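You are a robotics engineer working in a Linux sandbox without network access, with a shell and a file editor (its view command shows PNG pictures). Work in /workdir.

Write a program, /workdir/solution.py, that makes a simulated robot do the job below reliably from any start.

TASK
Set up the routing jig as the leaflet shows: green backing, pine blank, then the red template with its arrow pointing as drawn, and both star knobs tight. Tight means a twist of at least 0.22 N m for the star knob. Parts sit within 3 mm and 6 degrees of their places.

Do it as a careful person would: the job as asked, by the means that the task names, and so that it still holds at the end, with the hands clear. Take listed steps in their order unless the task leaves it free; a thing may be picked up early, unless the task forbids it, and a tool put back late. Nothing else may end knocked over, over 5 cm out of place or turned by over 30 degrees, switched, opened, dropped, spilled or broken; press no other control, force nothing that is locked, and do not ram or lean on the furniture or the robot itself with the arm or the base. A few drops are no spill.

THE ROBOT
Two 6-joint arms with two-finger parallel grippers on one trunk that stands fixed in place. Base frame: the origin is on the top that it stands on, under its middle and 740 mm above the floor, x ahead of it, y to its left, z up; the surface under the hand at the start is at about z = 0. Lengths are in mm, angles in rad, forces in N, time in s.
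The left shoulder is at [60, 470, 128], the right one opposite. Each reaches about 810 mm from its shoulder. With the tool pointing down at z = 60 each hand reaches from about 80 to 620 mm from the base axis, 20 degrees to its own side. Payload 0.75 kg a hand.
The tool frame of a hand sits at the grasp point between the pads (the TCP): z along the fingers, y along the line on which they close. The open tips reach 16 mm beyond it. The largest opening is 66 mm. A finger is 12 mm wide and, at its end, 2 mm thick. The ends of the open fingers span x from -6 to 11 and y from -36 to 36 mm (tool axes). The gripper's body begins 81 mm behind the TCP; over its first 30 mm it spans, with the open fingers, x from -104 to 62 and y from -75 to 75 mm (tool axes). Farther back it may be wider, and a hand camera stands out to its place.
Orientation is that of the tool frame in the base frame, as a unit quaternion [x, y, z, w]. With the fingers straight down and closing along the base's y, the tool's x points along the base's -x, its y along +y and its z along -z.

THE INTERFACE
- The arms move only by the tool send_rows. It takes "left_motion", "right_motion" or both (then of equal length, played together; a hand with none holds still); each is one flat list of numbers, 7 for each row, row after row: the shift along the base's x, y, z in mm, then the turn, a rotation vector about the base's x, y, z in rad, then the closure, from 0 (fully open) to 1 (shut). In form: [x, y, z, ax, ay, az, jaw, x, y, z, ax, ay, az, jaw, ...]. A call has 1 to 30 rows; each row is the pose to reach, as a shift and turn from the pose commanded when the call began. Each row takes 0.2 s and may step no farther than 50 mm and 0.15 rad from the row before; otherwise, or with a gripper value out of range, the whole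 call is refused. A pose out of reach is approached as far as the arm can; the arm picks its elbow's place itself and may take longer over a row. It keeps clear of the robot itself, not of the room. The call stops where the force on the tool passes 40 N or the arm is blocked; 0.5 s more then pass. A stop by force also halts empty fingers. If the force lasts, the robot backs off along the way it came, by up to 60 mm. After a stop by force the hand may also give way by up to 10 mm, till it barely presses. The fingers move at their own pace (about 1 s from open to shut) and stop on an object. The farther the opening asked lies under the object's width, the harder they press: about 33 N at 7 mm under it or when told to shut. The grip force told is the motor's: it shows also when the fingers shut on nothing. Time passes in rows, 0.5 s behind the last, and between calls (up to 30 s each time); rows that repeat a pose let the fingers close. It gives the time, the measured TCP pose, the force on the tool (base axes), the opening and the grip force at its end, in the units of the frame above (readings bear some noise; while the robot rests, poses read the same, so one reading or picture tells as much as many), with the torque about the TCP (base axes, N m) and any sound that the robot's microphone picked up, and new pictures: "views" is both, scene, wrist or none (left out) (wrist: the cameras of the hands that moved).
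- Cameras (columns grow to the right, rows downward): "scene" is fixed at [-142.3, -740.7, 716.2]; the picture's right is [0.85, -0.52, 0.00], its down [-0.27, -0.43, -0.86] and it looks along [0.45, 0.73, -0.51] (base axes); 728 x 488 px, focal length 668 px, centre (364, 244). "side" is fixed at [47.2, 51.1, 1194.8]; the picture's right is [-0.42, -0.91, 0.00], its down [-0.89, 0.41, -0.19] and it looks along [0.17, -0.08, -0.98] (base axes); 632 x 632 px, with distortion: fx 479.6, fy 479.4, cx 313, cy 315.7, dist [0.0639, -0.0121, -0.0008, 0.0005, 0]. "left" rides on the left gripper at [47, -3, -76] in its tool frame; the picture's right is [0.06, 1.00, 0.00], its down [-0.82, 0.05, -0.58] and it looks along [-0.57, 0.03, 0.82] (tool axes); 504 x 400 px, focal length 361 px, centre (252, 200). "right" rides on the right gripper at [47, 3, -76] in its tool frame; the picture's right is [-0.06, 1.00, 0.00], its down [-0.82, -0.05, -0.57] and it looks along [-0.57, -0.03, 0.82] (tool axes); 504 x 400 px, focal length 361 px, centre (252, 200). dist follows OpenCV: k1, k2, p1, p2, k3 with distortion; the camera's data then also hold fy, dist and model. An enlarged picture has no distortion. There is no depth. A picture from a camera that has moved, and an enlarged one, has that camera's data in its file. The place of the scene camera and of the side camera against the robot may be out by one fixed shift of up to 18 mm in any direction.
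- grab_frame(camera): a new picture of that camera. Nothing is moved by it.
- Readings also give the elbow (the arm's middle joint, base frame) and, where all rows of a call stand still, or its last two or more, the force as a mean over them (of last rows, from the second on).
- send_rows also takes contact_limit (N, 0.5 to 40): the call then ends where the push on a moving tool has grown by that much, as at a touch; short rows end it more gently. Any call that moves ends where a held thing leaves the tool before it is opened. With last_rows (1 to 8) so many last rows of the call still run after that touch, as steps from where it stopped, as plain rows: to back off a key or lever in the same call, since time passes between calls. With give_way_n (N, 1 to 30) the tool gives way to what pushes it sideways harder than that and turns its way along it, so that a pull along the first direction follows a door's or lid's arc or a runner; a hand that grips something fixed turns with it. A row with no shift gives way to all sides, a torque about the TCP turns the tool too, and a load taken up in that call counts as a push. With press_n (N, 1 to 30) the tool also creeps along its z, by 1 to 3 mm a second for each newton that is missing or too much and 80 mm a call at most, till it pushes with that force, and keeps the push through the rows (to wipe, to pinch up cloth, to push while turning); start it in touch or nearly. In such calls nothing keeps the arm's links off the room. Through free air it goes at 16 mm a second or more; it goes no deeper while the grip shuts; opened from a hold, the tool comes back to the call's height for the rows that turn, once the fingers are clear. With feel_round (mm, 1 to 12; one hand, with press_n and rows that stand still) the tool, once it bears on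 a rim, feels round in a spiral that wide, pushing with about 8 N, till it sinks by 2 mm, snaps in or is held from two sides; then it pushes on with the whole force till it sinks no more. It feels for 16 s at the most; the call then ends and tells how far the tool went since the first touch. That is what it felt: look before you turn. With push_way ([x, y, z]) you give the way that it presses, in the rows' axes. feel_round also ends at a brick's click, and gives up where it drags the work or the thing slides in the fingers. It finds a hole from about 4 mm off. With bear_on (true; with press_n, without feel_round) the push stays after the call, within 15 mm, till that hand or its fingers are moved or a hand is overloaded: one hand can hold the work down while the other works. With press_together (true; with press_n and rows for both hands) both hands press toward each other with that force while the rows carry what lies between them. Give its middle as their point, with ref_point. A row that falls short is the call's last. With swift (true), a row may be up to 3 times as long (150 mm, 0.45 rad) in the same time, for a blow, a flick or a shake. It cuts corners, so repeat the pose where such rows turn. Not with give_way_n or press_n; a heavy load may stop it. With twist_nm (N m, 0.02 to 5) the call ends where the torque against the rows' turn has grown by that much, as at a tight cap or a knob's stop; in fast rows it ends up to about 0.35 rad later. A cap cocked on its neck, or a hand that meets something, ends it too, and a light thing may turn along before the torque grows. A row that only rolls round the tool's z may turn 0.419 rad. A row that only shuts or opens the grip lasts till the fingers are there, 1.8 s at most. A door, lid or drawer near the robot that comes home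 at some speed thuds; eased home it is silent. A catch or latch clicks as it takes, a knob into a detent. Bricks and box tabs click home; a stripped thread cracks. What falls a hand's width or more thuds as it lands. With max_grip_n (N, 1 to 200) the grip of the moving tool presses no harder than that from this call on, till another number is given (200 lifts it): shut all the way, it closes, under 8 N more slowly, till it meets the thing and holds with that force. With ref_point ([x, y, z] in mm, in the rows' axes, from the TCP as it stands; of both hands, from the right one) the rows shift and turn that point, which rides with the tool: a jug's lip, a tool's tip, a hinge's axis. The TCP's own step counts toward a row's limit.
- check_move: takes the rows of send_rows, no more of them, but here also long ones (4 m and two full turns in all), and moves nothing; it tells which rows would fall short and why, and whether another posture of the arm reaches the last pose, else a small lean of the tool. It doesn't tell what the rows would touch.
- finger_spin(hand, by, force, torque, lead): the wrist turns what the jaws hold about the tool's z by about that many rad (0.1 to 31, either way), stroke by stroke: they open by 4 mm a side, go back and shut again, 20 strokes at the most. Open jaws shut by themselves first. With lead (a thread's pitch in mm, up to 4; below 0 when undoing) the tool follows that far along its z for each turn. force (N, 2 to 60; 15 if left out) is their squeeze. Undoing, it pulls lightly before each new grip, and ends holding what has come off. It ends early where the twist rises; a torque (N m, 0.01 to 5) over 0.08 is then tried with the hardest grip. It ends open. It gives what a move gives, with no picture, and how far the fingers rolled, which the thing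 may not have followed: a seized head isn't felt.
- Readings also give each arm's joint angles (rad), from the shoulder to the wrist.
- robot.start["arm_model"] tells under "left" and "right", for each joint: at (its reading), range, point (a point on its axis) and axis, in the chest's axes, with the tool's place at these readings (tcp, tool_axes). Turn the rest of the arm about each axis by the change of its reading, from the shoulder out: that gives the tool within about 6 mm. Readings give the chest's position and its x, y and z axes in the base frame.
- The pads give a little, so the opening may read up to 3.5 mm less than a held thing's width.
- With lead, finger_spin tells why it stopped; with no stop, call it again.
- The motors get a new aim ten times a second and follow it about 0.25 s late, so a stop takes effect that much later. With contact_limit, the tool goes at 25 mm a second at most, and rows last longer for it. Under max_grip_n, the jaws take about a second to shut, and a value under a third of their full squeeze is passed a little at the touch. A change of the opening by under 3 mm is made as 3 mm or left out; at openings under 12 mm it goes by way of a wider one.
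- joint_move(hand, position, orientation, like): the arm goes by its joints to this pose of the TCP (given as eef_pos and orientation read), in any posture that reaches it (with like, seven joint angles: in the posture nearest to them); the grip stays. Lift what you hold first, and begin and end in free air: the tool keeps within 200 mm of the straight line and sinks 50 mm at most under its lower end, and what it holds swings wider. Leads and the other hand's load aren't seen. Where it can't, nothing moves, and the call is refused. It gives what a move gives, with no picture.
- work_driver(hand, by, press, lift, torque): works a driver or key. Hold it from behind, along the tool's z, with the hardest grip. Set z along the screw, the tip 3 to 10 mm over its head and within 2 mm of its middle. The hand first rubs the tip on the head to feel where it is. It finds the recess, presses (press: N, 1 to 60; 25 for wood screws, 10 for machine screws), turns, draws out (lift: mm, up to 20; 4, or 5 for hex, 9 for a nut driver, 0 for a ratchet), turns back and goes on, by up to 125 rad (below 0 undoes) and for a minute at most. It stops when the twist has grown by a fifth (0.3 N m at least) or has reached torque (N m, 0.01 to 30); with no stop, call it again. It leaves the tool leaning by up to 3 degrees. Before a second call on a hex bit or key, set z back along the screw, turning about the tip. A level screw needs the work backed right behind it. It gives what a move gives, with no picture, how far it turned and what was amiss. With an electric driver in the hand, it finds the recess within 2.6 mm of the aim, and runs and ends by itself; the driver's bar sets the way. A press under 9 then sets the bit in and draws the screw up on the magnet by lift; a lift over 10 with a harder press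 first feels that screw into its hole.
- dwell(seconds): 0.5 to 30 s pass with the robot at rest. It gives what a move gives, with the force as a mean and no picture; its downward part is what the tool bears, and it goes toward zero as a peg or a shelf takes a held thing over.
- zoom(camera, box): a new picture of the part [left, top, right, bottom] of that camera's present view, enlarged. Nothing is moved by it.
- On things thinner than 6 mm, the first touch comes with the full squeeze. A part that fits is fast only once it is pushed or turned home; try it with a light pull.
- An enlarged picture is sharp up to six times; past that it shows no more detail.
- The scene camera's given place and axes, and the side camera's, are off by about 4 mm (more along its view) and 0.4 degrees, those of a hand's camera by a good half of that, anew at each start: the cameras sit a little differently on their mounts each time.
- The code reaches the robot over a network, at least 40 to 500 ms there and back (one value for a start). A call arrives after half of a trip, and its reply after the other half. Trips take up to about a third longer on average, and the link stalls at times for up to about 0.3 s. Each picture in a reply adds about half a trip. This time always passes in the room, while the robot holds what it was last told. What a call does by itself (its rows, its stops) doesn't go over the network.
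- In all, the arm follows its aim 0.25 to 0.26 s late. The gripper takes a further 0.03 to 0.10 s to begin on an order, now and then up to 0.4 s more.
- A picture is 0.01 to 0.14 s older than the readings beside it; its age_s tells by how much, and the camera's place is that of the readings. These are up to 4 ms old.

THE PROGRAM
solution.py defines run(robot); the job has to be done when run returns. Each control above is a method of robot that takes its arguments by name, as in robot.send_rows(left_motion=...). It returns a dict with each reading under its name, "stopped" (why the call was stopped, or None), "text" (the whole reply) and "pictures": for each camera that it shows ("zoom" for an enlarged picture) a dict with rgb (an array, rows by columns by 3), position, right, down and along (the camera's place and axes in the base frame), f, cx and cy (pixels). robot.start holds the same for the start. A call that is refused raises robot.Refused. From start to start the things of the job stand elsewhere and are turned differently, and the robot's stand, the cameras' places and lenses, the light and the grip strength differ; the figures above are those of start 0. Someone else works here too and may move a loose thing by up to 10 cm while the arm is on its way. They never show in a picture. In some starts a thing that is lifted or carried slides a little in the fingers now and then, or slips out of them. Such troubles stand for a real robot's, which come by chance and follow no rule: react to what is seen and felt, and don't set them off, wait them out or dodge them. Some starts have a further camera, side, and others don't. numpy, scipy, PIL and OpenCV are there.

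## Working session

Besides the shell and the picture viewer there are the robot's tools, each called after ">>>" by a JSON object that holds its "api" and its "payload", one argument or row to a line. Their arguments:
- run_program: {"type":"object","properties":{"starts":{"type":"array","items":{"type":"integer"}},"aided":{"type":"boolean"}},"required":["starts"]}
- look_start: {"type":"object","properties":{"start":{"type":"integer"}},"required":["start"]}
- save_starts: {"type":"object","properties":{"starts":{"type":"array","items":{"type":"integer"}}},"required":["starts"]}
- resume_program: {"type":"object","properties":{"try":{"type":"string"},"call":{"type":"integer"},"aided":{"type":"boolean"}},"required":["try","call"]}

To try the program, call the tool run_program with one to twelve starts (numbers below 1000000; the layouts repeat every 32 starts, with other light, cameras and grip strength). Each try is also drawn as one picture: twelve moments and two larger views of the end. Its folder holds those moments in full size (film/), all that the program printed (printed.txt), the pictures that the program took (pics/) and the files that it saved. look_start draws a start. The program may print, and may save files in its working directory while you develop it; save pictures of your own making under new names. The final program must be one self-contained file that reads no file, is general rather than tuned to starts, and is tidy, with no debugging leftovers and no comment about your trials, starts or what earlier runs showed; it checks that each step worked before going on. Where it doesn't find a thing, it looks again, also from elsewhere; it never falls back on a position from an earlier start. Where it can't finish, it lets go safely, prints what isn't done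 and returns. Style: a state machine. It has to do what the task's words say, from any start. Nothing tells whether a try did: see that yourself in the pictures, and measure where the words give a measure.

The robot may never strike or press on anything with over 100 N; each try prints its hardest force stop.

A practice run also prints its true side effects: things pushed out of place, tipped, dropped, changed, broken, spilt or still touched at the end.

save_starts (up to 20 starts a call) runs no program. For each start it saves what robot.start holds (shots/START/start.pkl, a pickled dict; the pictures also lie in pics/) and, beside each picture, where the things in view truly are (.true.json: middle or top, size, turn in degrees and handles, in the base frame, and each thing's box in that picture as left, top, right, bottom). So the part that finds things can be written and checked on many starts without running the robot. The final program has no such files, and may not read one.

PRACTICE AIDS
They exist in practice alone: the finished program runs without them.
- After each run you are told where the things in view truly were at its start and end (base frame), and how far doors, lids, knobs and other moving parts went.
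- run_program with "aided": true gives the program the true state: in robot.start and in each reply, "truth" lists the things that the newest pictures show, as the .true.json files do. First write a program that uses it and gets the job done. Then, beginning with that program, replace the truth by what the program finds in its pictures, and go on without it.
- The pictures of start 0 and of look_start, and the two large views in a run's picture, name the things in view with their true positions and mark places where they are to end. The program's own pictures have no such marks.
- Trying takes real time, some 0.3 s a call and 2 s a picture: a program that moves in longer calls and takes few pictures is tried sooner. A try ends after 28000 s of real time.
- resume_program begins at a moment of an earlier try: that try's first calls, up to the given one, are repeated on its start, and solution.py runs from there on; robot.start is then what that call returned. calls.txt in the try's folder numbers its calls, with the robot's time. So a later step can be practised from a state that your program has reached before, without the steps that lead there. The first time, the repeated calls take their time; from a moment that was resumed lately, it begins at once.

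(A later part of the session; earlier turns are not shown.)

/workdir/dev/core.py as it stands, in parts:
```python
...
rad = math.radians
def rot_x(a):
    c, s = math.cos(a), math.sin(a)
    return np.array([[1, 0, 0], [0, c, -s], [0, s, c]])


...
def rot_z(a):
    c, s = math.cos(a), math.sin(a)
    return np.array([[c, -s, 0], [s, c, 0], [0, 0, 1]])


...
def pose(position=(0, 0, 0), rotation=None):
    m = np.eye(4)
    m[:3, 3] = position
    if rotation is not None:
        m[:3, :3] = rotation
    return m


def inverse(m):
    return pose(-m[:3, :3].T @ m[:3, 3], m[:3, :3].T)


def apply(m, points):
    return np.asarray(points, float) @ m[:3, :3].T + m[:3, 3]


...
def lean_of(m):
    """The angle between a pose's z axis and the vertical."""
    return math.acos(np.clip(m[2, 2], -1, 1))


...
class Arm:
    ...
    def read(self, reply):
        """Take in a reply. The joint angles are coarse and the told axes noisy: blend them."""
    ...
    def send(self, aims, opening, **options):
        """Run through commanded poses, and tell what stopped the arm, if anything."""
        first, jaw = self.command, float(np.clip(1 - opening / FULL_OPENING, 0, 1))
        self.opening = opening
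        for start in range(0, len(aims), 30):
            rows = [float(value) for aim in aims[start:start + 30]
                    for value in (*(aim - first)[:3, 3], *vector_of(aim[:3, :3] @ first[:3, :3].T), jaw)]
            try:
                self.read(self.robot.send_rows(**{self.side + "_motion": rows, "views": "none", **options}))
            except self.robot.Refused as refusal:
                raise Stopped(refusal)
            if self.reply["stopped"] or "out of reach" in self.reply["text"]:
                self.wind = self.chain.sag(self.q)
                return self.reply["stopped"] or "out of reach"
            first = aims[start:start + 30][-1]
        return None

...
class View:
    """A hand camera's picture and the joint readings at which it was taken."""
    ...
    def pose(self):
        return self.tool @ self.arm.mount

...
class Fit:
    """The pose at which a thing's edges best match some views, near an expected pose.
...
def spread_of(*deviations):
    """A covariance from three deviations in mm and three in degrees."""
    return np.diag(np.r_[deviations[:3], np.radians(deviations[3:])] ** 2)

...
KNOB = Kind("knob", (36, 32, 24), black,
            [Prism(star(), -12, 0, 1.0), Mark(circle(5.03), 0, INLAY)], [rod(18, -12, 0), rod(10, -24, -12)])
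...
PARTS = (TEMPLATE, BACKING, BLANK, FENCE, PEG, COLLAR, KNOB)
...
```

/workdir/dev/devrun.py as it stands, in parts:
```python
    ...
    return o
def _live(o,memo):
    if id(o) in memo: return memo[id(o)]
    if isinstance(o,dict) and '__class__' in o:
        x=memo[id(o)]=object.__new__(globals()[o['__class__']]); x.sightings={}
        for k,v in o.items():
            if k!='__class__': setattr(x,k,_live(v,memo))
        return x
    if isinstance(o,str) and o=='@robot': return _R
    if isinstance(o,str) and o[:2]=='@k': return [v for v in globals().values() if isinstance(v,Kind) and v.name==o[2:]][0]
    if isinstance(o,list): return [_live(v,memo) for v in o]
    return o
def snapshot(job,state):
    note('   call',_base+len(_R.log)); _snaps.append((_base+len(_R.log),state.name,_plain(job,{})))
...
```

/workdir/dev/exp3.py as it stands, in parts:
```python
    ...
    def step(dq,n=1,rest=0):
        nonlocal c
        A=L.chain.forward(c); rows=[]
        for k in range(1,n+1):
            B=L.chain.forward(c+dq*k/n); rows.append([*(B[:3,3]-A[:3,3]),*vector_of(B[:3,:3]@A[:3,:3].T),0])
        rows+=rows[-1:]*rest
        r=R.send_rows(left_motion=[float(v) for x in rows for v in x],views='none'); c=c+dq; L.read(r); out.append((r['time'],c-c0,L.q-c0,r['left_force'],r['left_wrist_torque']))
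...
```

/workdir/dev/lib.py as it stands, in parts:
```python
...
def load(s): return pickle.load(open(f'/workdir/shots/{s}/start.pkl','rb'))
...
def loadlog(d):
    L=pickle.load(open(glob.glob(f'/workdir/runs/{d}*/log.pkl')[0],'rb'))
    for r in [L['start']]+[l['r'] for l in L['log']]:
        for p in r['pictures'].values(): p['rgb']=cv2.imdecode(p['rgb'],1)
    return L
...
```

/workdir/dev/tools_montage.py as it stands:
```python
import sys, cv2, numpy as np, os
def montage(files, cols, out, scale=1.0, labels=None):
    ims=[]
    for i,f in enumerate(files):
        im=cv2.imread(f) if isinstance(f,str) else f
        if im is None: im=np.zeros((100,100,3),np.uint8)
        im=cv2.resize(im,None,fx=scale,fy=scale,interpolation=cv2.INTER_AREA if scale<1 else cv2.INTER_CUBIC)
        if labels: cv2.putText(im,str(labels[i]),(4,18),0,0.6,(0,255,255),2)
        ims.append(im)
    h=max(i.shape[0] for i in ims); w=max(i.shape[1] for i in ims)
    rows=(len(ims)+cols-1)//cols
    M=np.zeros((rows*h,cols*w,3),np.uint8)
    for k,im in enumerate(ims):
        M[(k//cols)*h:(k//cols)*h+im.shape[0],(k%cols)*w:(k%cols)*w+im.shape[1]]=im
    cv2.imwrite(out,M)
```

```bash
cd /workdir; cat src/30_view.py src/50_find.py src/55_detect.py; cat dev/show.py dev/crop.py
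```

```text
# ----------------------------------------------------------------------------
# Pictures, and fitting a thing's edges to them.
# ----------------------------------------------------------------------------

def finger_hulls(opening):
    """The corners of both fingers and of their carriers, in the tool's frame."""
    finger = np.array([[8.3, 0, 16.1], [8.3, 2.2, 16.1], [-1.5, 0, 16.1], [-1.5, 2.2, 16.1],
                       [22.6, 0, -52], [22.6, 29.5, -52], [-12.9, 0, -52], [-12.9, 29.5, -52]])
    carrier = np.array([[x, y, z] for x, z in ((23, -40), (0, -40), (-12, -52)) for y in (8, 90)])
    return [(hull + [0, opening / 2, 0]) * [1, way, 1] for hull in (finger, carrier) for way in (1, -1)]


def sample(image, pixels):
    """The image's values at an array of (column, row) places."""
    flat = pixels.reshape(-1, pixels.shape[-2], 2).astype(np.float32)
    values = cv2.remap(image, flat, None, cv2.INTER_LINEAR, borderMode=cv2.BORDER_REPLICATE)
    return values.reshape(pixels.shape[:-1] + image.shape[2:])


def tints(rgb):
    """Lightness, redness and yellowness, as logarithms."""
    r, g, b = np.moveaxis(np.log(rgb + 6.0), -1, 0)
    return np.stack([(r + g + b) / 3, r - g, g - b], -1)


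class View:
    """A hand camera's picture and the joint readings at which it was taken."""

    def __init__(self, arm, picture, q, opening=None):
        self.arm, self.q = arm, q
        self.f, self.centre = picture["f"], np.array([picture["cx"], picture["cy"]]) - 0.5
        self.rgb = cv2.GaussianBlur(picture["rgb"].astype(np.float32), (0, 0), 0.7)
        self.free = np.ones(self.rgb.shape[:2], np.uint8)
        if opening is not None:
            self.free = self.without([apply(self.tool, hull) for hull in finger_hulls(opening)], 3)

    @property
    def tool(self):
        return self.arm.chain.forward(self.q + self.arm.offset)

    @property
    def pose(self):
        return self.tool @ self.arm.mount

    def bench_tint(self):
        """The commonest dull colour of the picture."""
        values = tints(self.rgb[::4, ::4][self.free[::4, ::4] > 0])
        values = values[np.abs(values[:, 1:]).max(1) < 0.22]
        grey = np.median(values, axis=0)
        for _ in range(5):
            near = np.argsort(np.abs((values - grey) * [0.1, 1, 1]).sum(1))
            grey = np.median(values[near[:len(near) // 2 + 1]], axis=0)
        return grey

    def tint(self, rgb):
        """The tints of colours against that of the bench."""
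        return tints(rgb) - self.arm.grey

    def project(self, points, camera=None):
        seen = apply(inverse(self.pose if camera is None else camera), points)
        return self.centre + self.f * seen[..., :2] / np.maximum(seen[..., 2:], 1.0)

    def at_height(self, pixels, height):
        """Where the rays through pixels meet a level plane."""
        camera = self.pose
        flat = (np.asarray(pixels, float) - self.centre) / self.f
        rays = flat @ camera[:3, :2].T + camera[:3, 2]
        return camera[:3, 3] + rays * (height - camera[2, 3]) / np.minimum(rays[..., 2:], -0.05)

    def without(self, hulls, margin=2):
        """The mask of free pixels, less those that convex things hide."""
        free, camera = self.free.copy(), self.pose
        for hull in hulls:
            ahead = hull[apply(inverse(camera), hull)[:, 2] > 5]
            if len(ahead) > 2:
                outline = cv2.convexHull(np.round(self.project(ahead, camera)).astype(np.int32))
                cv2.fillConvexPoly(free, outline, 0)
                cv2.polylines(free, [outline], True, 0, 2 * margin)
        return free

    def shows(self, pixels, free=None):
        free = self.free if free is None else free
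        u, v = np.moveaxis(np.round(pixels).astype(int), -1, 0)
        rows, columns = free.shape
        inside = (u > 2) & (u < columns - 3) & (v > 2) & (v < rows - 3)
        return inside & (free[v.clip(0, rows - 1), u.clip(0, columns - 1)] > 0)


OUTLINE, CREASE, HOLE, INLAY = range(4)


class Prism:
    """A flat outline, given as points and outward normals, drawn out along z. Its edges are eased."""

    def __init__(self, outline, low, high, ease=0.0):
        self.points, self.normals = outline
        self.low, self.high, self.ease = low, high, ease
        self.hull = np.vstack([self.points + UP * low, self.points + UP * high])

    def edges(self, eye):
        """Points, directions, outward ways and kinds of the edges that an eye sees."""
        facing = ((eye - self.points) * self.normals).sum(1) > 0
        parts = []
        for z, way in ((self.high, 1), (self.low, -1)):
            cap = (eye[2] - z) * way > 0
            seen = facing | cap
            parts.append((self.points[seen] + UP * z, np.cross(UP, self.normals[seen]), self.normals[seen],
                          np.tile(UP * way, (seen.sum(), 1)), np.where(facing & cap, CREASE, OUTLINE)[seen]))
        heights = np.arange(self.low + 1.5, self.high - 1, 2.0)
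        for i in np.flatnonzero(facing != np.roll(facing, 1)):
            ways = np.tile([UP, self.normals[i], self.normals[i - 1]], (len(heights), 1, 1))
            parts.append(((self.points[i] + self.points[i - 1]) / 2 + heights[:, None] * UP,
                          *np.moveaxis(ways, 1, 0), np.full(len(heights), OUTLINE)))
        points, along, one, other, kinds = map(np.concatenate, zip(*parts))
        across = unit(np.cross(along, points - eye))
        across *= np.where((across * (one + other)).sum(1, keepdims=True) < 0, -1, 1)
        rounding = np.where(kinds[:, None] == CREASE, unit(one + other), across)
        inward = (one + other) / (1 + (one * other).sum(1, keepdims=True))
        return points + self.ease * (rounding - inward), along, np.where(kinds[:, None] == CREASE, one, across), kinds


class Mark:
    """An outline on the face at height z: a hole's rim, or the border of another colour."""

    def __init__(self, outline, z, kind=HOLE, way=1):
        self.points, self.normals = outline
        self.z, self.kind, self.way = z, kind, way

    def edges(self, eye):
        count = len(self.points) if (eye[2] - self.z) * self.way > 0 else 0
        return (self.points[:count] + UP * self.z, np.cross(UP, self.normals[:count]),
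                self.normals[:count], np.full(count, self.kind))


class Pin(Prism):
    """A rod under a thing, which shows only from the side."""

    def edges(self, eye):
        side_on = abs(eye[1]) > 2 * (eye[2] - self.high)
        return tuple(part[:len(part) * int(side_on)] for part in super().edges(eye))


class Lines:
    """Straight stretches of an outline: (start, end, outward way) each."""

    def __init__(self, lines, step=2.0):
        rows = [(point, unit(np.subtract(b, a)), out) for a, b, out in lines
                for point in np.linspace(a, b, round(math.dist(a, b) / step) + 2)[1:-1]]
        self.rows = np.array(rows, float)

    def edges(self, eye):
        return (*np.moveaxis(self.rows, 1, 0), np.full(len(self.rows), OUTLINE))


def circle(radius, x=0.0, y=0.0, count=32):
    angles = np.arange(count) * 2 * math.pi / count
    normals = np.c_[np.cos(angles), np.sin(angles), np.zeros(count)]
    return radius * normals + [x, y, 0], normals


def polygon(corners, step=4.0):
    """Points along the sides of a polygon whose corners run anticlockwise."""
    corners = np.c_[corners, np.zeros(len(corners))]
    points, normals = [], []
    for a, b in zip(corners, np.roll(corners, -1, 0)):
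        count = max(9, round(np.linalg.norm(b - a) / step))
        points.append(np.linspace(a, b, count))
        normals.append(np.tile(unit(np.cross(b - a, UP)), (count, 1)))
    return np.vstack(points), np.vstack(normals)


def rectangle(length, width, step=4.0):
    return polygon(np.array([[1, 1], [-1, 1], [-1, -1], [1, -1]]) * [length / 2, width / 2], step)


class Edges:
    """For each visible edge point of a thing, the colour steps found across it in one view."""

    def __init__(self, kind, place, view, free, spread, widest):
        camera = view.pose
        eye = apply(inverse(place), camera[:3, 3])
        points, along, out, kinds = map(np.concatenate, zip(*[e.edges(eye) for e in kind.edges]))
        to_image = inverse(place) @ camera
        pixels = view.project(points, to_image)
        seen = view.shows(pixels, free)
        self.total, self.count = len(points), int(seen.sum())
        if not self.count:
            return
        points, along, out, kinds, pixels = (v[seen] for v in (points, along, out, kinds, pixels))
        tangent = view.project(points + 0.05 * along, to_image) - pixels
        self.weight = np.clip(np.linalg.norm(tangent, axis=1) / 0.05, 0.2, 1.0)
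        tangent = unit(tangent)
        normal = tangent[:, ::-1] * [1, -1]
        normal *= np.where((normal * (view.project(points + 0.05 * out, to_image) - pixels)).sum(1) < 0, -1, 1)[:, None]
        moves = np.array([view.project(points + 0.01 * axis, to_image) - pixels for axis in np.eye(3)])
        slope = (moves * normal).sum(2).T / 0.01
        self.slope = np.c_[slope, np.cross(points, slope), (slope * out).sum(1) * (kinds == OUTLINE)]
        self.doubt = np.sqrt(((self.slope[:, :6] @ spread) * self.slope[:, :6]).sum(1))
        reach = int(np.clip(2.5 * self.doubt.max() + 2, 3, widest))
        steps = np.arange(-reach - 3, reach + 3.1, 0.5)
        line = pixels[:, None] + steps[:, None] * normal[:, None]
        colours = sum(sample(view.rgb, line + k * tangent[:, None]) for k in (-1.2, 0, 1.2)) / 3
        step = colours[:, 7:-5] - colours[:, 5:-7]
        height = np.linalg.norm(step, axis=2)
        inner, outer = view.tint(colours[:, 1:-11]), view.tint(colours[:, 11:-1])
        like_in, like_out = kind.likeness(inner), kind.likeness(outer)
        fitting = np.choose(kinds[:, None], [
            (0.1 + 0.9 * like_in) * (1 - 0.6 * like_out),
            0.05 + 0.45 * np.maximum(like_in, like_out),
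            (0.1 + 0.9 * like_out) * np.where(step.sum(2) > 0, 1, 0.8 * (1 - like_in)),
            np.clip(inner[..., 2] - outer[..., 2], 0, 0.3) / 0.3])
        contrast = height / (0.05 * colours[:, 6:-6].sum(2) / 3 + 4)
        value = (fitting * contrast ** 2 / (1 + contrast ** 2) * view.shows(line[:, 6:-6], free))[:, 1:-1]
        before, top, after = height[:, :-2], height[:, 1:-1], height[:, 2:]
        value *= (top >= before) & (top > after)
        exact = steps[7:-7] + 0.25 * (after - before) / np.maximum(2 * top - before - after, 1e-6)
        best = np.argsort(-value, axis=1)[:, :5]
        self.offsets = np.take_along_axis(exact, best, 1)
        self.values = np.take_along_axis(value, best, 1)
        self.pixels, self.normal, self.kinds = pixels, normal, kinds


class Fit:
    """The pose at which a thing's edges best match some views, near an expected pose.

    spread is the covariance of that pose, as a shift and turn in the thing's own frame.
    Light makes an outline look a little wider or narrower: that is a seventh unknown.
    """

    SWELL = 0.25

    def __init__(self, kind, expected, spread, views, hulls=(), tries=24, widest=30):
        self.pose, self.spread, self.information = expected, spread, np.zeros((6, 6))
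        self.support, self.seen, self.merit = 0.0, 0.0, -1e9
        masks = [view.without(hulls) for view in views]
        prior = np.eye(7) / self.SWELL ** 2
        prior[:6, :6] = np.linalg.inv(spread)
        draws = np.random.default_rng(0).standard_normal((tries, 7)) @ np.linalg.cholesky(np.linalg.inv(prior)).T
        for scale in (1.0, 0.3, 0.05):
            found = [Edges(kind, self.pose, view, free, spread * scale ** 2, widest)
                     for view, free in zip(views, masks)]
            found = [e for e in found if e.count]
            if sum(e.count for e in found) < 12:
                return
            slope, offsets, values, weight, wide = (
                np.concatenate([getattr(e, name) for e in found])
                for name in ("slope", "offsets", "values", "weight", "doubt"))
            here = np.r_[six_of(inverse(expected) @ self.pose), 0]
            moves = np.vstack([np.zeros(7), draws[:int(tries * scale ** 2)] * scale])
            for width in np.geomspace(max(min(np.median(wide), widest / 2) * 0.6, 0.8), 0.6, 9):
                misses = offsets - (moves @ slope.T)[..., None]
                share = values * np.exp(-0.5 * (misses / width) ** 2)
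                match = share.sum(2)
                share *= (weight / (match + 0.08))[..., None] / (width ** 2 + 0.3)
                information = np.einsum("tn,ni,nj->tij", share.sum(2), slope, slope, optimize=True)
                pull = (share * misses).sum(2) @ slope - (moves + here) @ prior
                moves += np.linalg.solve(information + prior, pull[..., None])[..., 0]
            stray = (((moves + here) @ prior) * (moves + here)).sum(1)
            best = int(np.argmax(np.log1p(match / 0.15) @ weight - stray))
            self.pose = self.pose @ nudge(moves[best, :6])
        self.spread = np.linalg.inv(information[best] + prior)[:6, :6]
        self.information = np.linalg.inv(self.spread) - prior[:6, :6]
        self.support = float(np.average(match[best] > 0.12, weights=weight))
        self.seen = sum(e.count / e.total for e in found)
        self.merit = float(weight @ (np.minimum(match[best], 0.5) - 0.15) - stray[best] / 4)


def spread_of(*deviations):
    """A covariance from three deviations in mm and three in degrees."""
    return np.diag(np.r_[deviations[:3], np.radians(deviations[3:])] ** 2)

# ----------------------------------------------------------------------------
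# Finding the base, and calibrating the arms on it.
# ----------------------------------------------------------------------------

CELL = 2.0
BENCH = np.stack(np.meshgrid(np.arange(-60, 660, CELL), np.arange(-300, 720, CELL)), -1)


def overhead(views, height, value):
    """The mean over views of some value of their pixels, on a level plane; and how many saw it."""
    points = np.dstack([BENCH, np.full(BENCH.shape[:2], height)])
    total, count = np.zeros((2,) + BENCH.shape[:2], np.float32)
    for view in views:
        pixels = view.project(points)
        seen = view.shows(pixels) & (np.linalg.norm(points - view.pose[:3, 3], axis=2) < 750)
        total += seen * sample(value(view).astype(np.float32), pixels)
        count += seen
    return total / np.maximum(count, 1), count


def stencil(length, width, yaw, rim):
    """A filter that takes the mean inside a turned rectangle, less the mean in a rim round it."""
    half = int(math.hypot(length + 2 * rim, width + 2 * rim) / 2 / CELL) + 1
    x, y = np.meshgrid(*[np.arange(-half, half + 1) * CELL] * 2)
    c, s = math.cos(yaw), math.sin(yaw)
    outside = np.maximum(np.abs(c * x + s * y) - length / 2, np.abs(c * y - s * x) - width / 2)
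    inner, outer = outside < 0, (outside > 0) & (outside < rim)
    return (inner / inner.sum() - outer / outer.sum()).astype(np.float32)


def best_rectangles(image, length, width, yaws, count, rim=10.0):
    """The places and turns at which a rectangle stands out best in an overhead image."""
    scores = np.array([cv2.filter2D(image, -1, stencil(length, width, yaw, rim)) for yaw in yaws])
    best, turn = scores.max(0), scores.argmax(0)
    rows, columns = np.nonzero(best == cv2.dilate(best, np.ones((15, 15))))
    order = np.argsort(-best[rows, columns])[:count]
    return [(best[r, c], BENCH[r, c], yaws[turn[r, c]]) for r, c in zip(rows[order], columns[order])]


def carried(m):
    """Turns a small shift and turn in a child frame m into the same in its parent."""
    r, (x, y, z) = m[:3, :3], m[:3, 3]
    cross = np.array([[0, -z, y], [z, 0, -x], [-y, x, 0]])
    return np.block([[r, cross @ r], [np.zeros((3, 3)), r]])


def learn_camera(arm, shots):
    """From pictures with the fingers open, learn the camera's colour cast and its place on the hand."""
    arm.grey = np.median([View(arm, picture, q, FULL_OPENING).bench_tint() for picture, q in shots], axis=0)
    blend = View(arm, {**shots[0][0], "rgb": np.mean([picture["rgb"] for picture, _ in shots], axis=0)}, arm.q)
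    fit = Fit(FINGERS, blend.tool, spread_of(2.2, 2.2, 2.2, 0.25, 0.25, 0.25), [blend], tries=60)
    if fit.support > 0.6:
        arm.mount = arm.first_mount = inverse(fit.pose) @ blend.pose
    return [View(arm, picture, q, FULL_OPENING) for picture, q in shots]


class Calibration:
    """The joints' offsets, the cameras' mounts and the base's place, from sightings of the base."""

    DOUBT = np.r_[np.tile([0.04] * 6 + [0.6] * 3 + [0.004] * 3, 2), 25, 25, 0.005]
    JITTER = spread_of(0.15, 0.15, 0.15, 0.05, 0.05, 0.05)

    def __init__(self, arms, place):
        self.arms, self.first_place = arms, place
        self.values, self.spread = np.zeros(27), np.diag(self.DOUBT ** 2)
        self.sightings = {}
        self.adopt(self.values)

    def adopt(self, values):
        for arm, own in zip(self.arms, (values[:12], values[12:24])):
            arm.offset, arm.mount = own[:6].copy(), arm.first_mount @ nudge(own[6:])
        self.base = pose([*(self.first_place + values[24:26]), BASE_HEIGHT], rot_z(values[26]))

    def jitter(self, view):
        """How much one view's own reading errors blur the base's pose."""
        carry = carried(inverse(self.base) @ view.tool)
        return carry @ self.JITTER @ carry.T

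    def slopes(self, views):
        """How the base, as each view should see it, moves with each value."""
        back = [inverse(self.base) @ view.pose for view in views]
        slopes = np.zeros((len(views), 6, 27))
        for i, step in enumerate(np.diag(self.DOUBT) * 0.01):
            self.adopt(self.values + step)
            for k, view in enumerate(views):
                if i > 23 or view.arm is self.arms[i // 12]:
                    slopes[k, :, i] = six_of(back[k] @ inverse(view.pose) @ self.base) / step[i]
        self.adopt(self.values)
        return slopes

    def sight(self, view, hulls=()):
        """Fit the base in a view, and keep the result if it is a good one."""
        slope = self.slopes([view])[0]
        spread = 2 * slope @ self.spread @ slope.T + 9 * self.jitter(view)
        fit = Fit(BASE, self.base, spread, [view], hulls, tries=60, widest=45)
        self.sightings.pop(view, None)
        if fit.seen > 0.15 and fit.support > 0.6:
            blurred = np.linalg.solve(np.eye(6) + fit.information @ self.jitter(view), fit.information)
            self.sightings[view] = (inverse(fit.pose) @ view.pose, (blurred + blurred.T) / 2)
        return fit

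    def misfit(self, view):
        seen, information = self.sightings[view]
        miss = six_of(seen @ inverse(view.pose) @ self.base)
        return miss, miss @ information @ miss

    def solve(self, rounds=4):
        views = list(self.sightings)
        for turn in range(rounds):
            normal, pull = np.diag(self.DOUBT ** -2.0), -self.values / self.DOUBT ** 2
            for view, slope in zip(views, self.slopes(views)):
                miss, size = self.misfit(view)
                trust = 1.0 if turn == 0 and rounds > 1 else 1 / (1 + size / 30)
                weighted = trust * slope.T @ self.sightings[view][1]
                normal += weighted @ slope
                pull -= weighted @ miss
            self.spread = np.linalg.inv(normal)
            self.values = self.values + self.spread @ pull
            self.adopt(self.values)

    def learn(self, views):
        """Take in views, those that show most of the base first."""
        def share(view):
            return view.shows(view.project(apply(self.base, BASE.edges[0].hull))).mean()

        for view in sorted(views, key=share, reverse=True):
            self.sight(view)
            self.solve()
        for view in views:
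            self.sight(view)
        self.solve()


def rough_base(views):
    wood, _ = overhead(views, BASE_HEIGHT, lambda view: pale_wood(view.tint(view.rgb)))
    return best_rectangles(wood * (BENCH[..., 1] > -50), 140, 250, [0.0], 1, rim=25)[0][:2]

# ----------------------------------------------------------------------------
# Finding the loose things: guesses from colour, each then tried by its edges.
# ----------------------------------------------------------------------------

RESTING = spread_of(3, 3, 2, 1.5, 1.5, 3)
LEANING = spread_of(4, 4, 6, 6, 6, 4)


def blobs(view, mask, height, least, most):
    """The pixels of each blob whose size, at this height, lies between two areas in square mm."""
    count, labels, stats, middles = cv2.connectedComponentsWithStats((mask & (view.free > 0)).astype(np.uint8))
    for i in range(1, count):
        away = np.linalg.norm(view.at_height(middles[i], height) - view.pose[:3, 3])
        if away < 650 and least < stats[i, cv2.CC_STAT_AREA] * (away / view.f) ** 2 < most:
            yield np.argwhere(labels == i)[:, ::-1].astype(float)


def lying(kind, middle, heading):
    """The pose of a round thing that lies on its side, its top toward the heading."""
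    turn = rot_z(heading) @ rot_y(math.pi / 2)
    return pose(middle - turn @ kind.middle, turn)


def peg_guesses(view, floor):
    for pixels in blobs(view, brass(view.tint(view.rgb)) > 0.5, floor + 15, 70, 900):
        yield pose(view.at_height(pixels.mean(0), floor + 20) + UP * 20), spread_of(2, 2, 1.5, 2, 2, 1)
        ground = view.at_height(pixels, floor + 6)
        way = np.linalg.eigh(np.cov(ground.T))[1][:, -1]
        yield lying(PEG, ground.mean(0), math.atan2(way[1], way[0])), spread_of(1.5, 2, 2, 6, 2, 1)
        yield pose(view.at_height(pixels.mean(0), floor + 20) + UP * 20), spread_of(8, 8, 3, 20, 20, 1)


def knob_guesses(view, floor):
    tint = view.tint(view.rgb)
    for pixels in blobs(view, tint[..., 2] - np.maximum(tint[..., 1], 0) * 0.5 > 0.25, floor + 24, 35, 220):
        for yaw in (0, rad(20), rad(40)):
            yield pose(view.at_height(pixels.mean(0), floor + 24), rot_z(yaw)), spread_of(1.5, 1.5, 1.5, 2, 2, 10)


def collar_guesses(view, floor):
    tint = view.tint(view.rgb)
    size = int(30 * view.f / view.pose[2, 3]) | 1
    light = cv2.morphologyEx(tint[..., 0].astype(np.float32), cv2.MORPH_TOPHAT, np.ones((size, size)))
    mask = cv2.morphologyEx(((light > 0.3) & (dull(tint) > 0.5)).astype(np.uint8), cv2.MORPH_OPEN, np.ones((3, 3)))
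    for pixels in blobs(view, mask > 0, floor + 10, 130, 620):
        yield pose(view.at_height(pixels.mean(0), floor + 10)), spread_of(2.5, 2.5, 1.5, 2, 2, 1)


def bar_guesses(kind, views, top):
    """Guesses for a long thing whose top is at about this height."""
    def value(view):
        tint = view.tint(view.rgb)
        if kind is FENCE:
            return np.clip(tint[..., 0], -0.4, 0.7) * dull(tint) - 0.3 * (1 - dull(tint))
        return kind.likeness(tint) - 0.3

    image = overhead(views, top, value)[0]
    for _, place, yaw in best_rectangles(image, *kind.size[:2], np.radians(np.arange(0, 180, 4)), 3 + 3 * (kind is FENCE)):
        for turn in (0, math.pi)[:1 + (kind is TEMPLATE)]:
            yield pose([*place, top], rot_z(yaw + turn))


def guesses(kind, views, floor):
    """Poses and spreads to try, for a thing that rests on a surface at this height."""
    if kind.round:
        finder = {PEG: peg_guesses, KNOB: knob_guesses, COLLAR: collar_guesses}[kind]
        return [guess for view in views for guess in finder(view, floor)]
    if kind is not FENCE:
        return [(place, LEANING if floor else RESTING) for place in bar_guesses(kind, views, floor + kind.height)]
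    standing = [(place, spread_of(3, 3, 5, 3, 3, 3)) for place in bar_guesses(kind, views, floor + 39)]
    return standing + [(place @ pose([0, 12 * way, -10], rot_x(-way * math.pi / 2)), spread_of(3, 2, 3, 2, 3, 2))
                       for place in bar_guesses(kind, views, floor + 20) for way in (1, -1)]


def facing_views(kind, place, views, solids):
    """The nearest of the views that see a place."""
    middle = apply(place, kind.middle)
    ends = apply(place, kind.middle + np.outer([-0.4, 0, 0.4], [kind.size[0], 0, 0]))
    good = [view for view in views
            if view.shows(view.project(ends)).any() and not solids.hide(view.pose[:3, 3], middle + UP * 4)]
    return sorted(good, key=lambda view: np.linalg.norm(view.pose[:3, 3] - middle))[:4]


def detect(kind, views, solids, floors):
    """The places where a kind of thing shows in the views, the surest first."""
    tried, fits = [], []
    for place, spread in (guess for floor in floors for guess in guesses(kind, views, floor)):
        if any(np.array_equal(spread, other_spread) and np.abs(place - other)[:3, 3].max() < 4
               and np.abs(place - other)[:3, :3].max() < 0.15 for other, other_spread in tried):
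            continue
        tried.append((place, spread))
        seeing = facing_views(kind, place, views, solids)
        fit = Fit(kind, place, spread, seeing) if seeing else None
        if fit and fit.support > 0.55 and fit.seen > 0.4 and fit.merit > 5:
            if solids.distance(apply(fit.pose, [kind.middle]))[0] > 1:
                fits.append(fit)
    found = []
    for fit in sorted(fits, key=lambda fit: -fit.merit):
        taken = Solids([(other.pose, kind.solids) for other in found]) if found else None
        if not taken or taken.distance(apply(fit.pose, [kind.middle]))[0] > kind.size[1] / 4:
            found.append(fit)
    return found


def find_leaflet(base, views):
    """The leaflet stands behind the base and leans back; it may stand to either side."""
    fits = [Fit(LEAFLET, base @ pose([155, y, -13.5], rot_y(rad(-60.7))) @ pose([148.5, 0, 0]),
                spread_of(4, 15, 8, 2, 0.5, 1.5), views) for y in range(-120, 121, 30)]
    return max(fits, key=lambda fit: fit.merit)
from lib import *; import core,sys
from core import *
KINDS={k.name:k for k in (BASE,FENCE,PEG,BACKING,BLANK,TEMPLATE,COLLAR,KNOB,HOLDER,LEAFLET)}
class A: pass
def camview(p):
    a=A(); a.chain=A(); a.chain.forward=lambda q:np.eye(4); a.offset=0; a.mount=np.eye(4); a.grey=np.zeros(3)
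    v=View(a,p,0); v.raw=p['rgb']; a.grey=v.bench_tint(); return v
def shots(run):
    L=loadlog(run); K=pickle.load(open(glob.glob(f'/workdir/runs/{run}*/kept.pkl')[0],'rb')); out=[]
    for i,l in enumerate(L['log']):
        for h,p in l['r']['pictures'].items():
            out.append((i,l['tag'],p,[(KINDS[n],T) for j,n,T in K if j==i]))
    return out
if __name__=='__main__':
    S=shots(sys.argv[1])
    if len(sys.argv)==2:
        print([(i,t,[k.name for k,_ in f]) for i,t,p,f in S if t!='view']); sys.exit()
    want=[int(a) for a in sys.argv[2].split(',')]; k=float(sys.argv[3]) if len(sys.argv)>3 else 1.5
    ims=[]
    for i,t,p,f in S:
        if i in want:
            v=camview(p); im=cv2.resize(p['rgb'][...,::-1].copy(),None,fx=k,fy=k,interpolation=cv2.INTER_CUBIC)
            im=draw(v,f,k,im); cv2.putText(im,f'{i} {t}',(5,18),0,.6,(0,255,255),2); ims.append(im)
    n=int(sys.argv[4]) if len(sys.argv)>4 else 2
    while len(ims)%n and len(ims)>n: ims.append(ims[0]*0)
    cv2.imwrite('/workdir/tmp/show.png',np.vstack([np.hstack(ims[i:i+n]) for i in range(0,len(ims),n)]))
from show import *
# crop.py RUN i,j,k half scale cols : crops round the kept fit
S=shots(sys.argv[1]); want=[int(a) for a in sys.argv[2].split(',')]; h=int(sys.argv[3]); k=float(sys.argv[4]); n=int(sys.argv[5]); ims=[]
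for i,t,p,f in S:
    if i in want:
        v=camview(p); g=np.clip(p['rgb'][...,::-1].astype(float)*min(2.5,110/np.median(p['rgb'])),0,255).astype(np.uint8)
        if f:
            im=cv2.resize(g,None,fx=k,fy=k,interpolation=cv2.INTER_CUBIC); im=draw(v,f,k,im)
            u=v.project(apply(f[0][1],f[0][0].middle)); x,y=int(np.clip(u[0],h,503-h)),int(np.clip(u[1],h,399-h))
            im=im[int((y-h)*k):int((y-h)*k)+int(2*h*k),int((x-h)*k):int((x-h)*k)+int(2*h*k)].copy()
        else: im=cv2.resize(g[:,52:452],(int(2*h*k),)*2)
        cv2.putText(im,f'{i} {t}',(5,18),0,.6,(0,255,255),2); ims.append(im)
while len(ims)%n: ims.append(ims[0]*0)
cv2.imwrite('/workdir/tmp/show.png',np.vstack([np.hstack(ims[i:i+n]) for i in range(0,len(ims),n)]))
```

```bash
cd /workdir/dev; python3 show.py 019_start2 | cut -c1-1800; grep -n "STATE INSERT backing" -A22 ../runs/019_start2/out.txt | cut -c1-150
```

```text
[(23, 'low', []), (25, 'low', []), (27, 'low', []), (29, 'low', []), (43, 'near', ['fence']), (49, 'lifted', ['fence']), (51, 'hover', ['fence']), (56, 'down', ['fence']), (60, 'placed', ['fence']), (62, 'near', ['peg']), (69, 'lifted', ['peg']), (71, 'hover', ['peg']), (78, 'down', ['peg']), (82, 'placed', ['peg']), (84, 'near', ['peg']), (94, 'lifted', ['peg']), (96, 'hover', ['peg']), (103, 'down', ['peg']), (105, 'hover', ['peg']), (112, 'down', ['peg']), (116, 'placed', ['peg']), (118, 'near', ['backing']), (126, 'lifted', ['backing']), (128, 'hover', ['backing']), (138, 'down', ['backing']), (142, 'placed', ['backing', 'backing']), (144, 'at', []), (146, 'at', []), (149, 'at', []), (151, 'at', []), (154, 'at', []), (156, 'at', []), (158, 'at', []), (160, 'at', []), (162, 'at', []), (164, 'at', []), (167, 'at', []), (169, 'at', []), (174, 'at', []), (176, 'at', []), (178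, 'at', []), (180, 'at', []), (184, 'at', []), (187, 'at', []), (190, 'at', []), (192, 'at', []), (194, 'at', []), (196, 'at', []), (198, 'at', []), (200, 'at', []), (203, 'at', []), (205, 'at', []), (209, 'at', []), (211, 'at', []), (213, 'at', []), (215, 'at', []), (218, 'at', []), (220, 'at', []), (223, 'at', []), (225, 'at', []), (227, 'at', []), (229, 'at', []), (231, 'at', []), (233, 'at', []), (236, 'at', []), (238, 'at', []), (242, 'at', []), (244, 'at', []), (246, 'at', []), (248, 'at', []), (251, 'at', []), (253, 'at', []), (256, 'at', []), (258, 'at', []), (260, 'at', []), (262, 'at', []), (264, 'at', []), (266, 'at', []), (269, 'at', []), (271, 'at', []), (274, 'at', []), (276, 'at', []), (278, 'at', []), (280, 'at', []), (283, 'near', ['blank']), (292, 'lifted', ['blank']), (294, 'hover', ['blank']), (303, 'near', ['blank']), (312, 'lifted', ['blank']), (314, 'hover', ['blank']), (324, 
126:STATE INSERT backing t 259.8
127-   call 128
128-held [ 0.08  0.15  0.04  0.08 -0.02  0.19] s0.93 n0.58 m18.8 w 55.1
129-held [ 0.38  0.2  -0.15  0.23 -0.07  0.19] s0.93 n0.59 m19.3 w 55.1
130-held [ 0.39  0.21 -0.18  0.27 -0.06  0.19] s0.93 n0.59 m19.3 w 55.1
131-align 4 [ 0.39  0.12 -0.7 ] 0.48 [-0. -0. -1.]
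132-align 4 [-0.15 -0.37 -0.23] 0.44 [ 0. -0. -1.]
133-down 21.5 [-0.42  0.21 -0.33] [-1.  1. -2.]
134-held [ 0.   -0.05  0.01 -0.    0.05 -0.01] s0.93 n0.58 m19.2 w 55.1
135-held [ 0.03 -0.06 -0.05 -0.03  0.07 -0.01] s0.93 n0.58 m19.2 w 55.1
136-held [ 0.04 -0.06 -0.06 -0.04  0.08 -0.01] s0.93 n0.58 m19.2 w 55.1
137-reached [-0.23 -0.48 21.16 -0.09  0.12 -0.02] [-1.  1. -2.]
138-STATE CHECK backing t 275.2
139-   call 141
140-placed backing [-3.85  2.09  4.31] 0.8 deg s0.92 n0.62
141-placed backing [-3.85  2.09  4.31] 0.8 deg s0.92 n0.62
142-STATE SEARCH backing t 276.4
143-   call 143
144-stock backing [(array([338.8, 200.4,  37.1]), 10)] [(0.77, 60)]
145-STATE CHOOSE backing t 285.1
146-   call 147
147-STATE SEARCH backing t 285.1
148-   call 147
```

```bash
cd /workdir/dev; python3 show.py 019_start2 138,142,144,146 1.3 2
```

```text
(no output)
```

View /workdir/tmp/show.png

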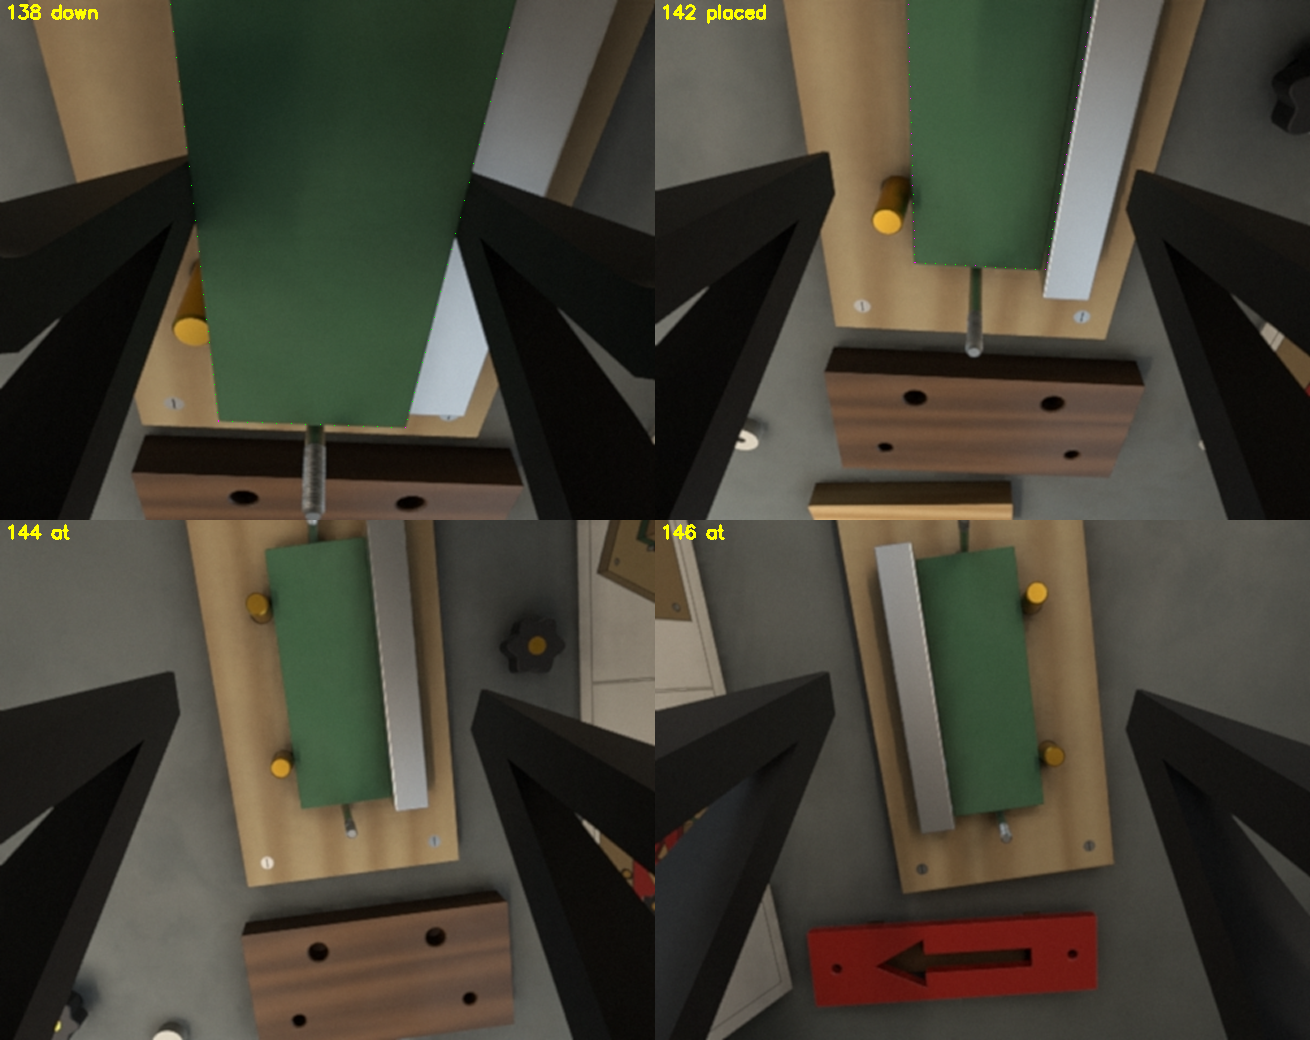

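```bash
cd /workdir/dev; cat lib.py | sed -n 1,30p; cat > replay.py <<'EOF'
# restore a Job from a run's snapshots, with recorded pictures as Views
from lib import *
import core, pickle, glob
from core import *
core.note=lambda *a: None; core.keep=lambda *a: None
class R:
    tag=None
    def check_move(s,**k): return {'text':''}
_src=open('/workdir/dev/devrun.py').read()
_src=_src[_src.index('def _live'):_src.index('def snapshot')]
core._R=R(); exec(_src,core.__dict__)
def snaps(run): return pickle.load(open(glob.glob(f'/workdir/runs/{run}*/snaps.pkl')[0],'rb'))
def job_of(s): return core._live(s[2],{})
def view_at(job,L,i):
    l=L['log'][i]; side=l['args']['camera']; arm=getattr(job,side)
    j=i
    while j>=0 and not (L['log'][j]['name']=='send_rows' and side+'_motion' in L['log'][j]['args']): j-=1
    arm.read(L['log'][j]['r'])
    return View(arm,l['r']['pictures'][side],arm.q,arm.width)
EOF
cat > an40.py <<'EOF'
from replay import *
import sys
def test(job,step,views,off):
    kind=step.kind; goal=job.calibration.base@step.goal
    hulls=[apply(t.pose,h) for t in job.bench.things if t.kind in PARTS and not t.loose and t.pose[2,3]>goal[2,3]+3 for h in t.kind.hulls]
    goal=goal@off
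    spins=(0,15,30,45) if kind is KNOB else (0,)
    fit=max((Fit(kind,goal@pose(rotation=rot_z(rad(s))),spread_of(.7,.7,.7,1,1,6 if kind is KNOB else .5),views,hulls,tries=40) for s in spins),key=lambda f:f.merit)
    sh=apply(inverse(goal)@fit.pose,kind.middle)-kind.middle
    return '%.2f(%4.1f %4.1f %3.1f)'%(fit.support,np.hypot(*sh[:2]),sh[2],lean_of(inverse(goal)@fit.pose)*57.3)
for run in sys.argv[1:]:
    L=loadlog(run)
    for s in snaps(run):
        if s[1]=='CHECK':
            job=job_of(s); i=next(i for i in range(s[0],len(L['log'])) if L['log'][i]['name']=='grab_frame')
            v=[view_at(job,L,i)]
            print('%-12s'%job.step.name,*[test(job,job.step,v,o) for o in (np.eye(4),pose([0,0,-5]),pose([0,0,-10]),pose([0,4,0]),pose([0,0,-6],rot_x(.2)))])
EOF
python3 an40.py 019_start2 019_start7 019_start12
```

```text
import pickle, json, numpy as np, cv2, glob, os
from tools_montage import montage
def load(s): return pickle.load(open(f'/workdir/shots/{s}/start.pkl','rb'))
def truth(s):
    things={}
    for f in glob.glob(f'/workdir/shots/{s}/pics/*.true.json'):
        for t in json.load(open(f))['things']:
            things[(t['name'],tuple(t['centre']))]=t
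    return list(things.values())
def proj(p,X):
    R=np.array([p['right'],p['down'],p['along']]); c=(np.asarray(X,float)-p['position'])@R.T
    x=c[...,0]/c[...,2]; y=c[...,1]/c[...,2]
    if 'dist' in p:
        k1,k2,p1,p2,k3=p['dist']; r2=x*x+y*y; d=1+k1*r2+k2*r2*r2+k3*r2**3
        x,y=x*d+2*p1*x*y+p2*(r2+2*x*x), y*d+p1*(r2+2*y*y)+2*p2*x*y
    return np.stack([p['cx']+p['f']*x,p['cy']+p.get('fy',p['f'])*y],-1)
def ortho(p,x0,x1,y0,y1,z,res):
    xs=np.arange(x1,x0,-res); ys=np.arange(y1,y0,-res)
    X=np.stack(np.broadcast_arrays(xs[:,None],ys[None,:],np.float64(z)),-1)
    uv=proj(p,X).astype(np.float32)
    return cv2.remap(p['rgb'],uv[...,0],uv[...,1],cv2.INTER_CUBIC)
def loadpic(png):
    p=json.load(open(png[:-4]+'.json'))
    for k in('position','right','down','along','dist'):
        if k in p: p[k]=np.array(p[k],float)
    p['rgb']=cv2.imread(png)[...,::-1].copy(); return p
def loadlog(d):
    L=pickle.load(open(glob.glob(f'/workdir/runs/{d}*/log.pkl')[0],'rb'))
    for r in [L['start']]+[l['r'] for l in L['log']]:
        for p in r['pictures'].values(): p['rgb']=cv2.imdecode(p['rgb'],1)
fence        1.00( 0.3 -0.1 0.4) 0.86( 0.2  0.2 0.4) 0.71( 0.9  0.3 2.1) 0.11( 0.3  0.1 0.3) 0.67( 1.1 -0.1 0.8)
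left peg     0.77( 1.2  0.3 1.8) 0.84( 3.1  1.2 3.1) 0.24( 1.1 -0.2 0.4) 0.27( 0.4 -0.1 0.6) 0.51( 2.0  1.6 1.6)
right peg    0.76( 0.7  0.0 0.5) 0.39( 1.5  1.4 0.3) 0.29( 0.5 -0.2 0.1) 0.44( 2.1  1.0 1.0) 0.21( 1.4 -1.2 1.9)
backing      0.94( 0.7 -0.2 0.3) 0.94( 1.1  0.6 1.5) 0.62( 0.4  0.0 0.1) 0.41( 0.4 -0.2 0.4) 0.71( 1.1  0.5 0.4)
blank        0.88( 0.3  0.2 1.0) 0.75( 0.4  0.5 0.0) 0.56( 0.7  1.0 1.4) 0.11( 0.5  0.2 0.7) 0.61( 0.7 -0.2 0.6)
template     0.90( 0.2  0.4 0.4) 0.90( 1.1  3.1 0.8) 0.37( 0.4  2.2 2.3) 0.18( 0.8  0.4 0.6) 0.53( 1.1  2.1 1.8)
left collar  0.87( 0.6  0.8 2.6) 0.72( 0.9  1.2 3.0) 0.72( 1.8  0.9 2.2) 0.13( 1.5 -0.1 0.1) 0.52( 1.2  0.9 1.5)
right collar 0.95( 0.5  0.4 0.2) 0.90( 0.4  0.6 0.1) 0.90( 0.5  0.7 0.1) 0.07( 1.2  0.1 0.0) 0.76( 0.6  0.9 2.8)
left knob    0.74( 0.3  0.6 0.8) 0.68( 1.0  1.8 0.6) 0.63( 2.6  2.7 0.0) 0.16( 0.4  0.1 0.6) 0.66( 2.3  1.3 2.4)
right knob   0.72( 0.9  0.5 1.1) 0.71( 1.1  2.2 0.5) 0.59( 2.6  2.7 0.5) 0.73( 3.3  0.2 1.2) 0.65( 2.4  1.1 2.3)
fence        1.00( 0.2 -0.0 0.4) 1.00( 1.7  1.1 1.3) 0.85( 0.5  0.3 0.4) 0.11( 0.6 -0.1 0.3) 0.78( 1.1  0.2 3.0)
left peg     0.84( 0.5 -0.0 0.4) 0.78( 0.8  0.8 0.5) 0.71( 1.2  1.0 0.8) 0.34( 1.8 -0.2 0.9) 0.62( 0.4  0.7 1.7)
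right peg    0.83( 0.6 -0.6 0.7) 0.91( 2.0  0.7 2.6) 0.47( 2.0  0.7 1.5) 0.81( 3.4  0.1 0.4) 0.54( 1.2  1.2 0.8)
backing      0.94( 0.4 -0.2 0.6) 0.94( 1.0  0.6 1.3) 0.33( 1.4  0.1 0.3) 0.42( 0.4 -0.2 0.7) 0.41( 2.2  0.5 0.9)
blank        0.92( 0.9 -0.3 0.5) 0.94( 1.3  1.2 1.2) 0.68( 0.2  1.1 0.1) 0.94( 3.2 -0.3 0.4) 0.60( 1.4  0.1 0.4)
template     0.93( 0.4  0.4 0.7) 0.92( 1.0  2.6 0.9) 0.40( 0.3  1.7 2.7) 0.24( 1.2  0.3 0.4) 0.55( 0.7  2.0 1.5)
left collar  0.90( 0.5  0.4 0.2) 0.85( 1.0  1.5 1.2) 0.60( 1.8  1.6 1.2) 0.13( 1.4 -0.1 0.4) 0.73( 1.9  0.7 3.1)
right collar 0.97( 0.3  0.7 1.4) 0.89( 0.7  1.2 2.1) 0.76( 1.4  0.8 1.2) 0.20( 1.3  0.2 0.2) 0.55( 1.2  0.6 1.5)
left knob    0.77( 1.4  0.4 1.0) 0.78( 0.5  1.6 0.9) 0.77( 2.6  2.5 3.0) 0.79( 4.3 -0.3 0.9) 0.84( 1.4  0.8 2.2)
right knob   0.83( 0.6  0.2 1.1) 0.80( 1.1  2.2 0.3) 0.74( 2.7  2.7 0.5) 0.82( 3.5  0.0 1.0) 0.70( 2.0  1.0 2.3)
fence        1.00( 0.1 -0.1 0.2) 1.00( 1.8  1.1 1.7) 0.85( 0.4  0.3 0.1) 0.16( 0.8 -0.1 0.2) 0.83( 1.1  0.3 2.7)
left peg     0.96( 1.5 -0.3 2.8) 0.95( 2.6  1.3 2.6) 0.41( 2.2  0.8 0.9) 0.30( 0.6  0.1 0.6) 0.57( 2.1  1.9 2.2)
right peg    0.82( 0.3 -0.3 0.8) 0.84( 1.9  1.3 2.2) 0.40( 2.0  0.6 1.2) 0.32( 2.7  0.4 0.4) 0.54( 1.4  1.3 1.1)
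backing      0.94( 0.2  0.0 0.4) 0.91( 1.4  0.8 2.0) 0.35( 1.5  0.2 0.5) 0.37( 0.1  0.1 0.5) 0.39( 2.2  1.0 1.2)
blank        0.95( 1.0 -0.4 0.6) 0.97( 1.1  1.2 0.3) 0.40( 0.9  0.4 0.3) 0.15( 0.3 -0.4 0.6) 0.43( 0.2  0.3 0.4)
template     0.93( 0.7  0.9 0.2) 0.93( 1.3  3.3 0.5) 0.41( 0.5  2.4 2.0) 0.18( 1.1  0.1 0.4) 0.77( 2.5  3.0 5.1)
left collar  0.93( 0.5  0.4 0.4) 0.92( 1.0  1.5 1.4) 0.78( 2.2  2.1 2.1) 0.20( 1.8  0.1 0.3) 0.58( 1.6  1.4 2.4)
right collar 0.92( 1.0  0.3 1.2) 0.91( 0.5  1.0 1.8) 0.78( 0.2  0.6 1.2) 0.18( 0.5 -0.2 0.3) 0.61( 0.8  0.3 0.9)
left knob    0.83( 0.5  0.3 1.7) 0.86( 0.8  2.0 1.0) 0.79( 3.2  2.9 3.5) 0.83( 4.1  0.7 1.5) 0.78( 2.2  2.3 5.1)
right knob   0.80( 1.0  0.3 1.2) 0.78( 0.9  1.9 0.8) 0.83( 3.2  2.4 3.5) 0.81( 3.5 -0.0 1.3) 0.74( 1.8  1.2 2.7)
```

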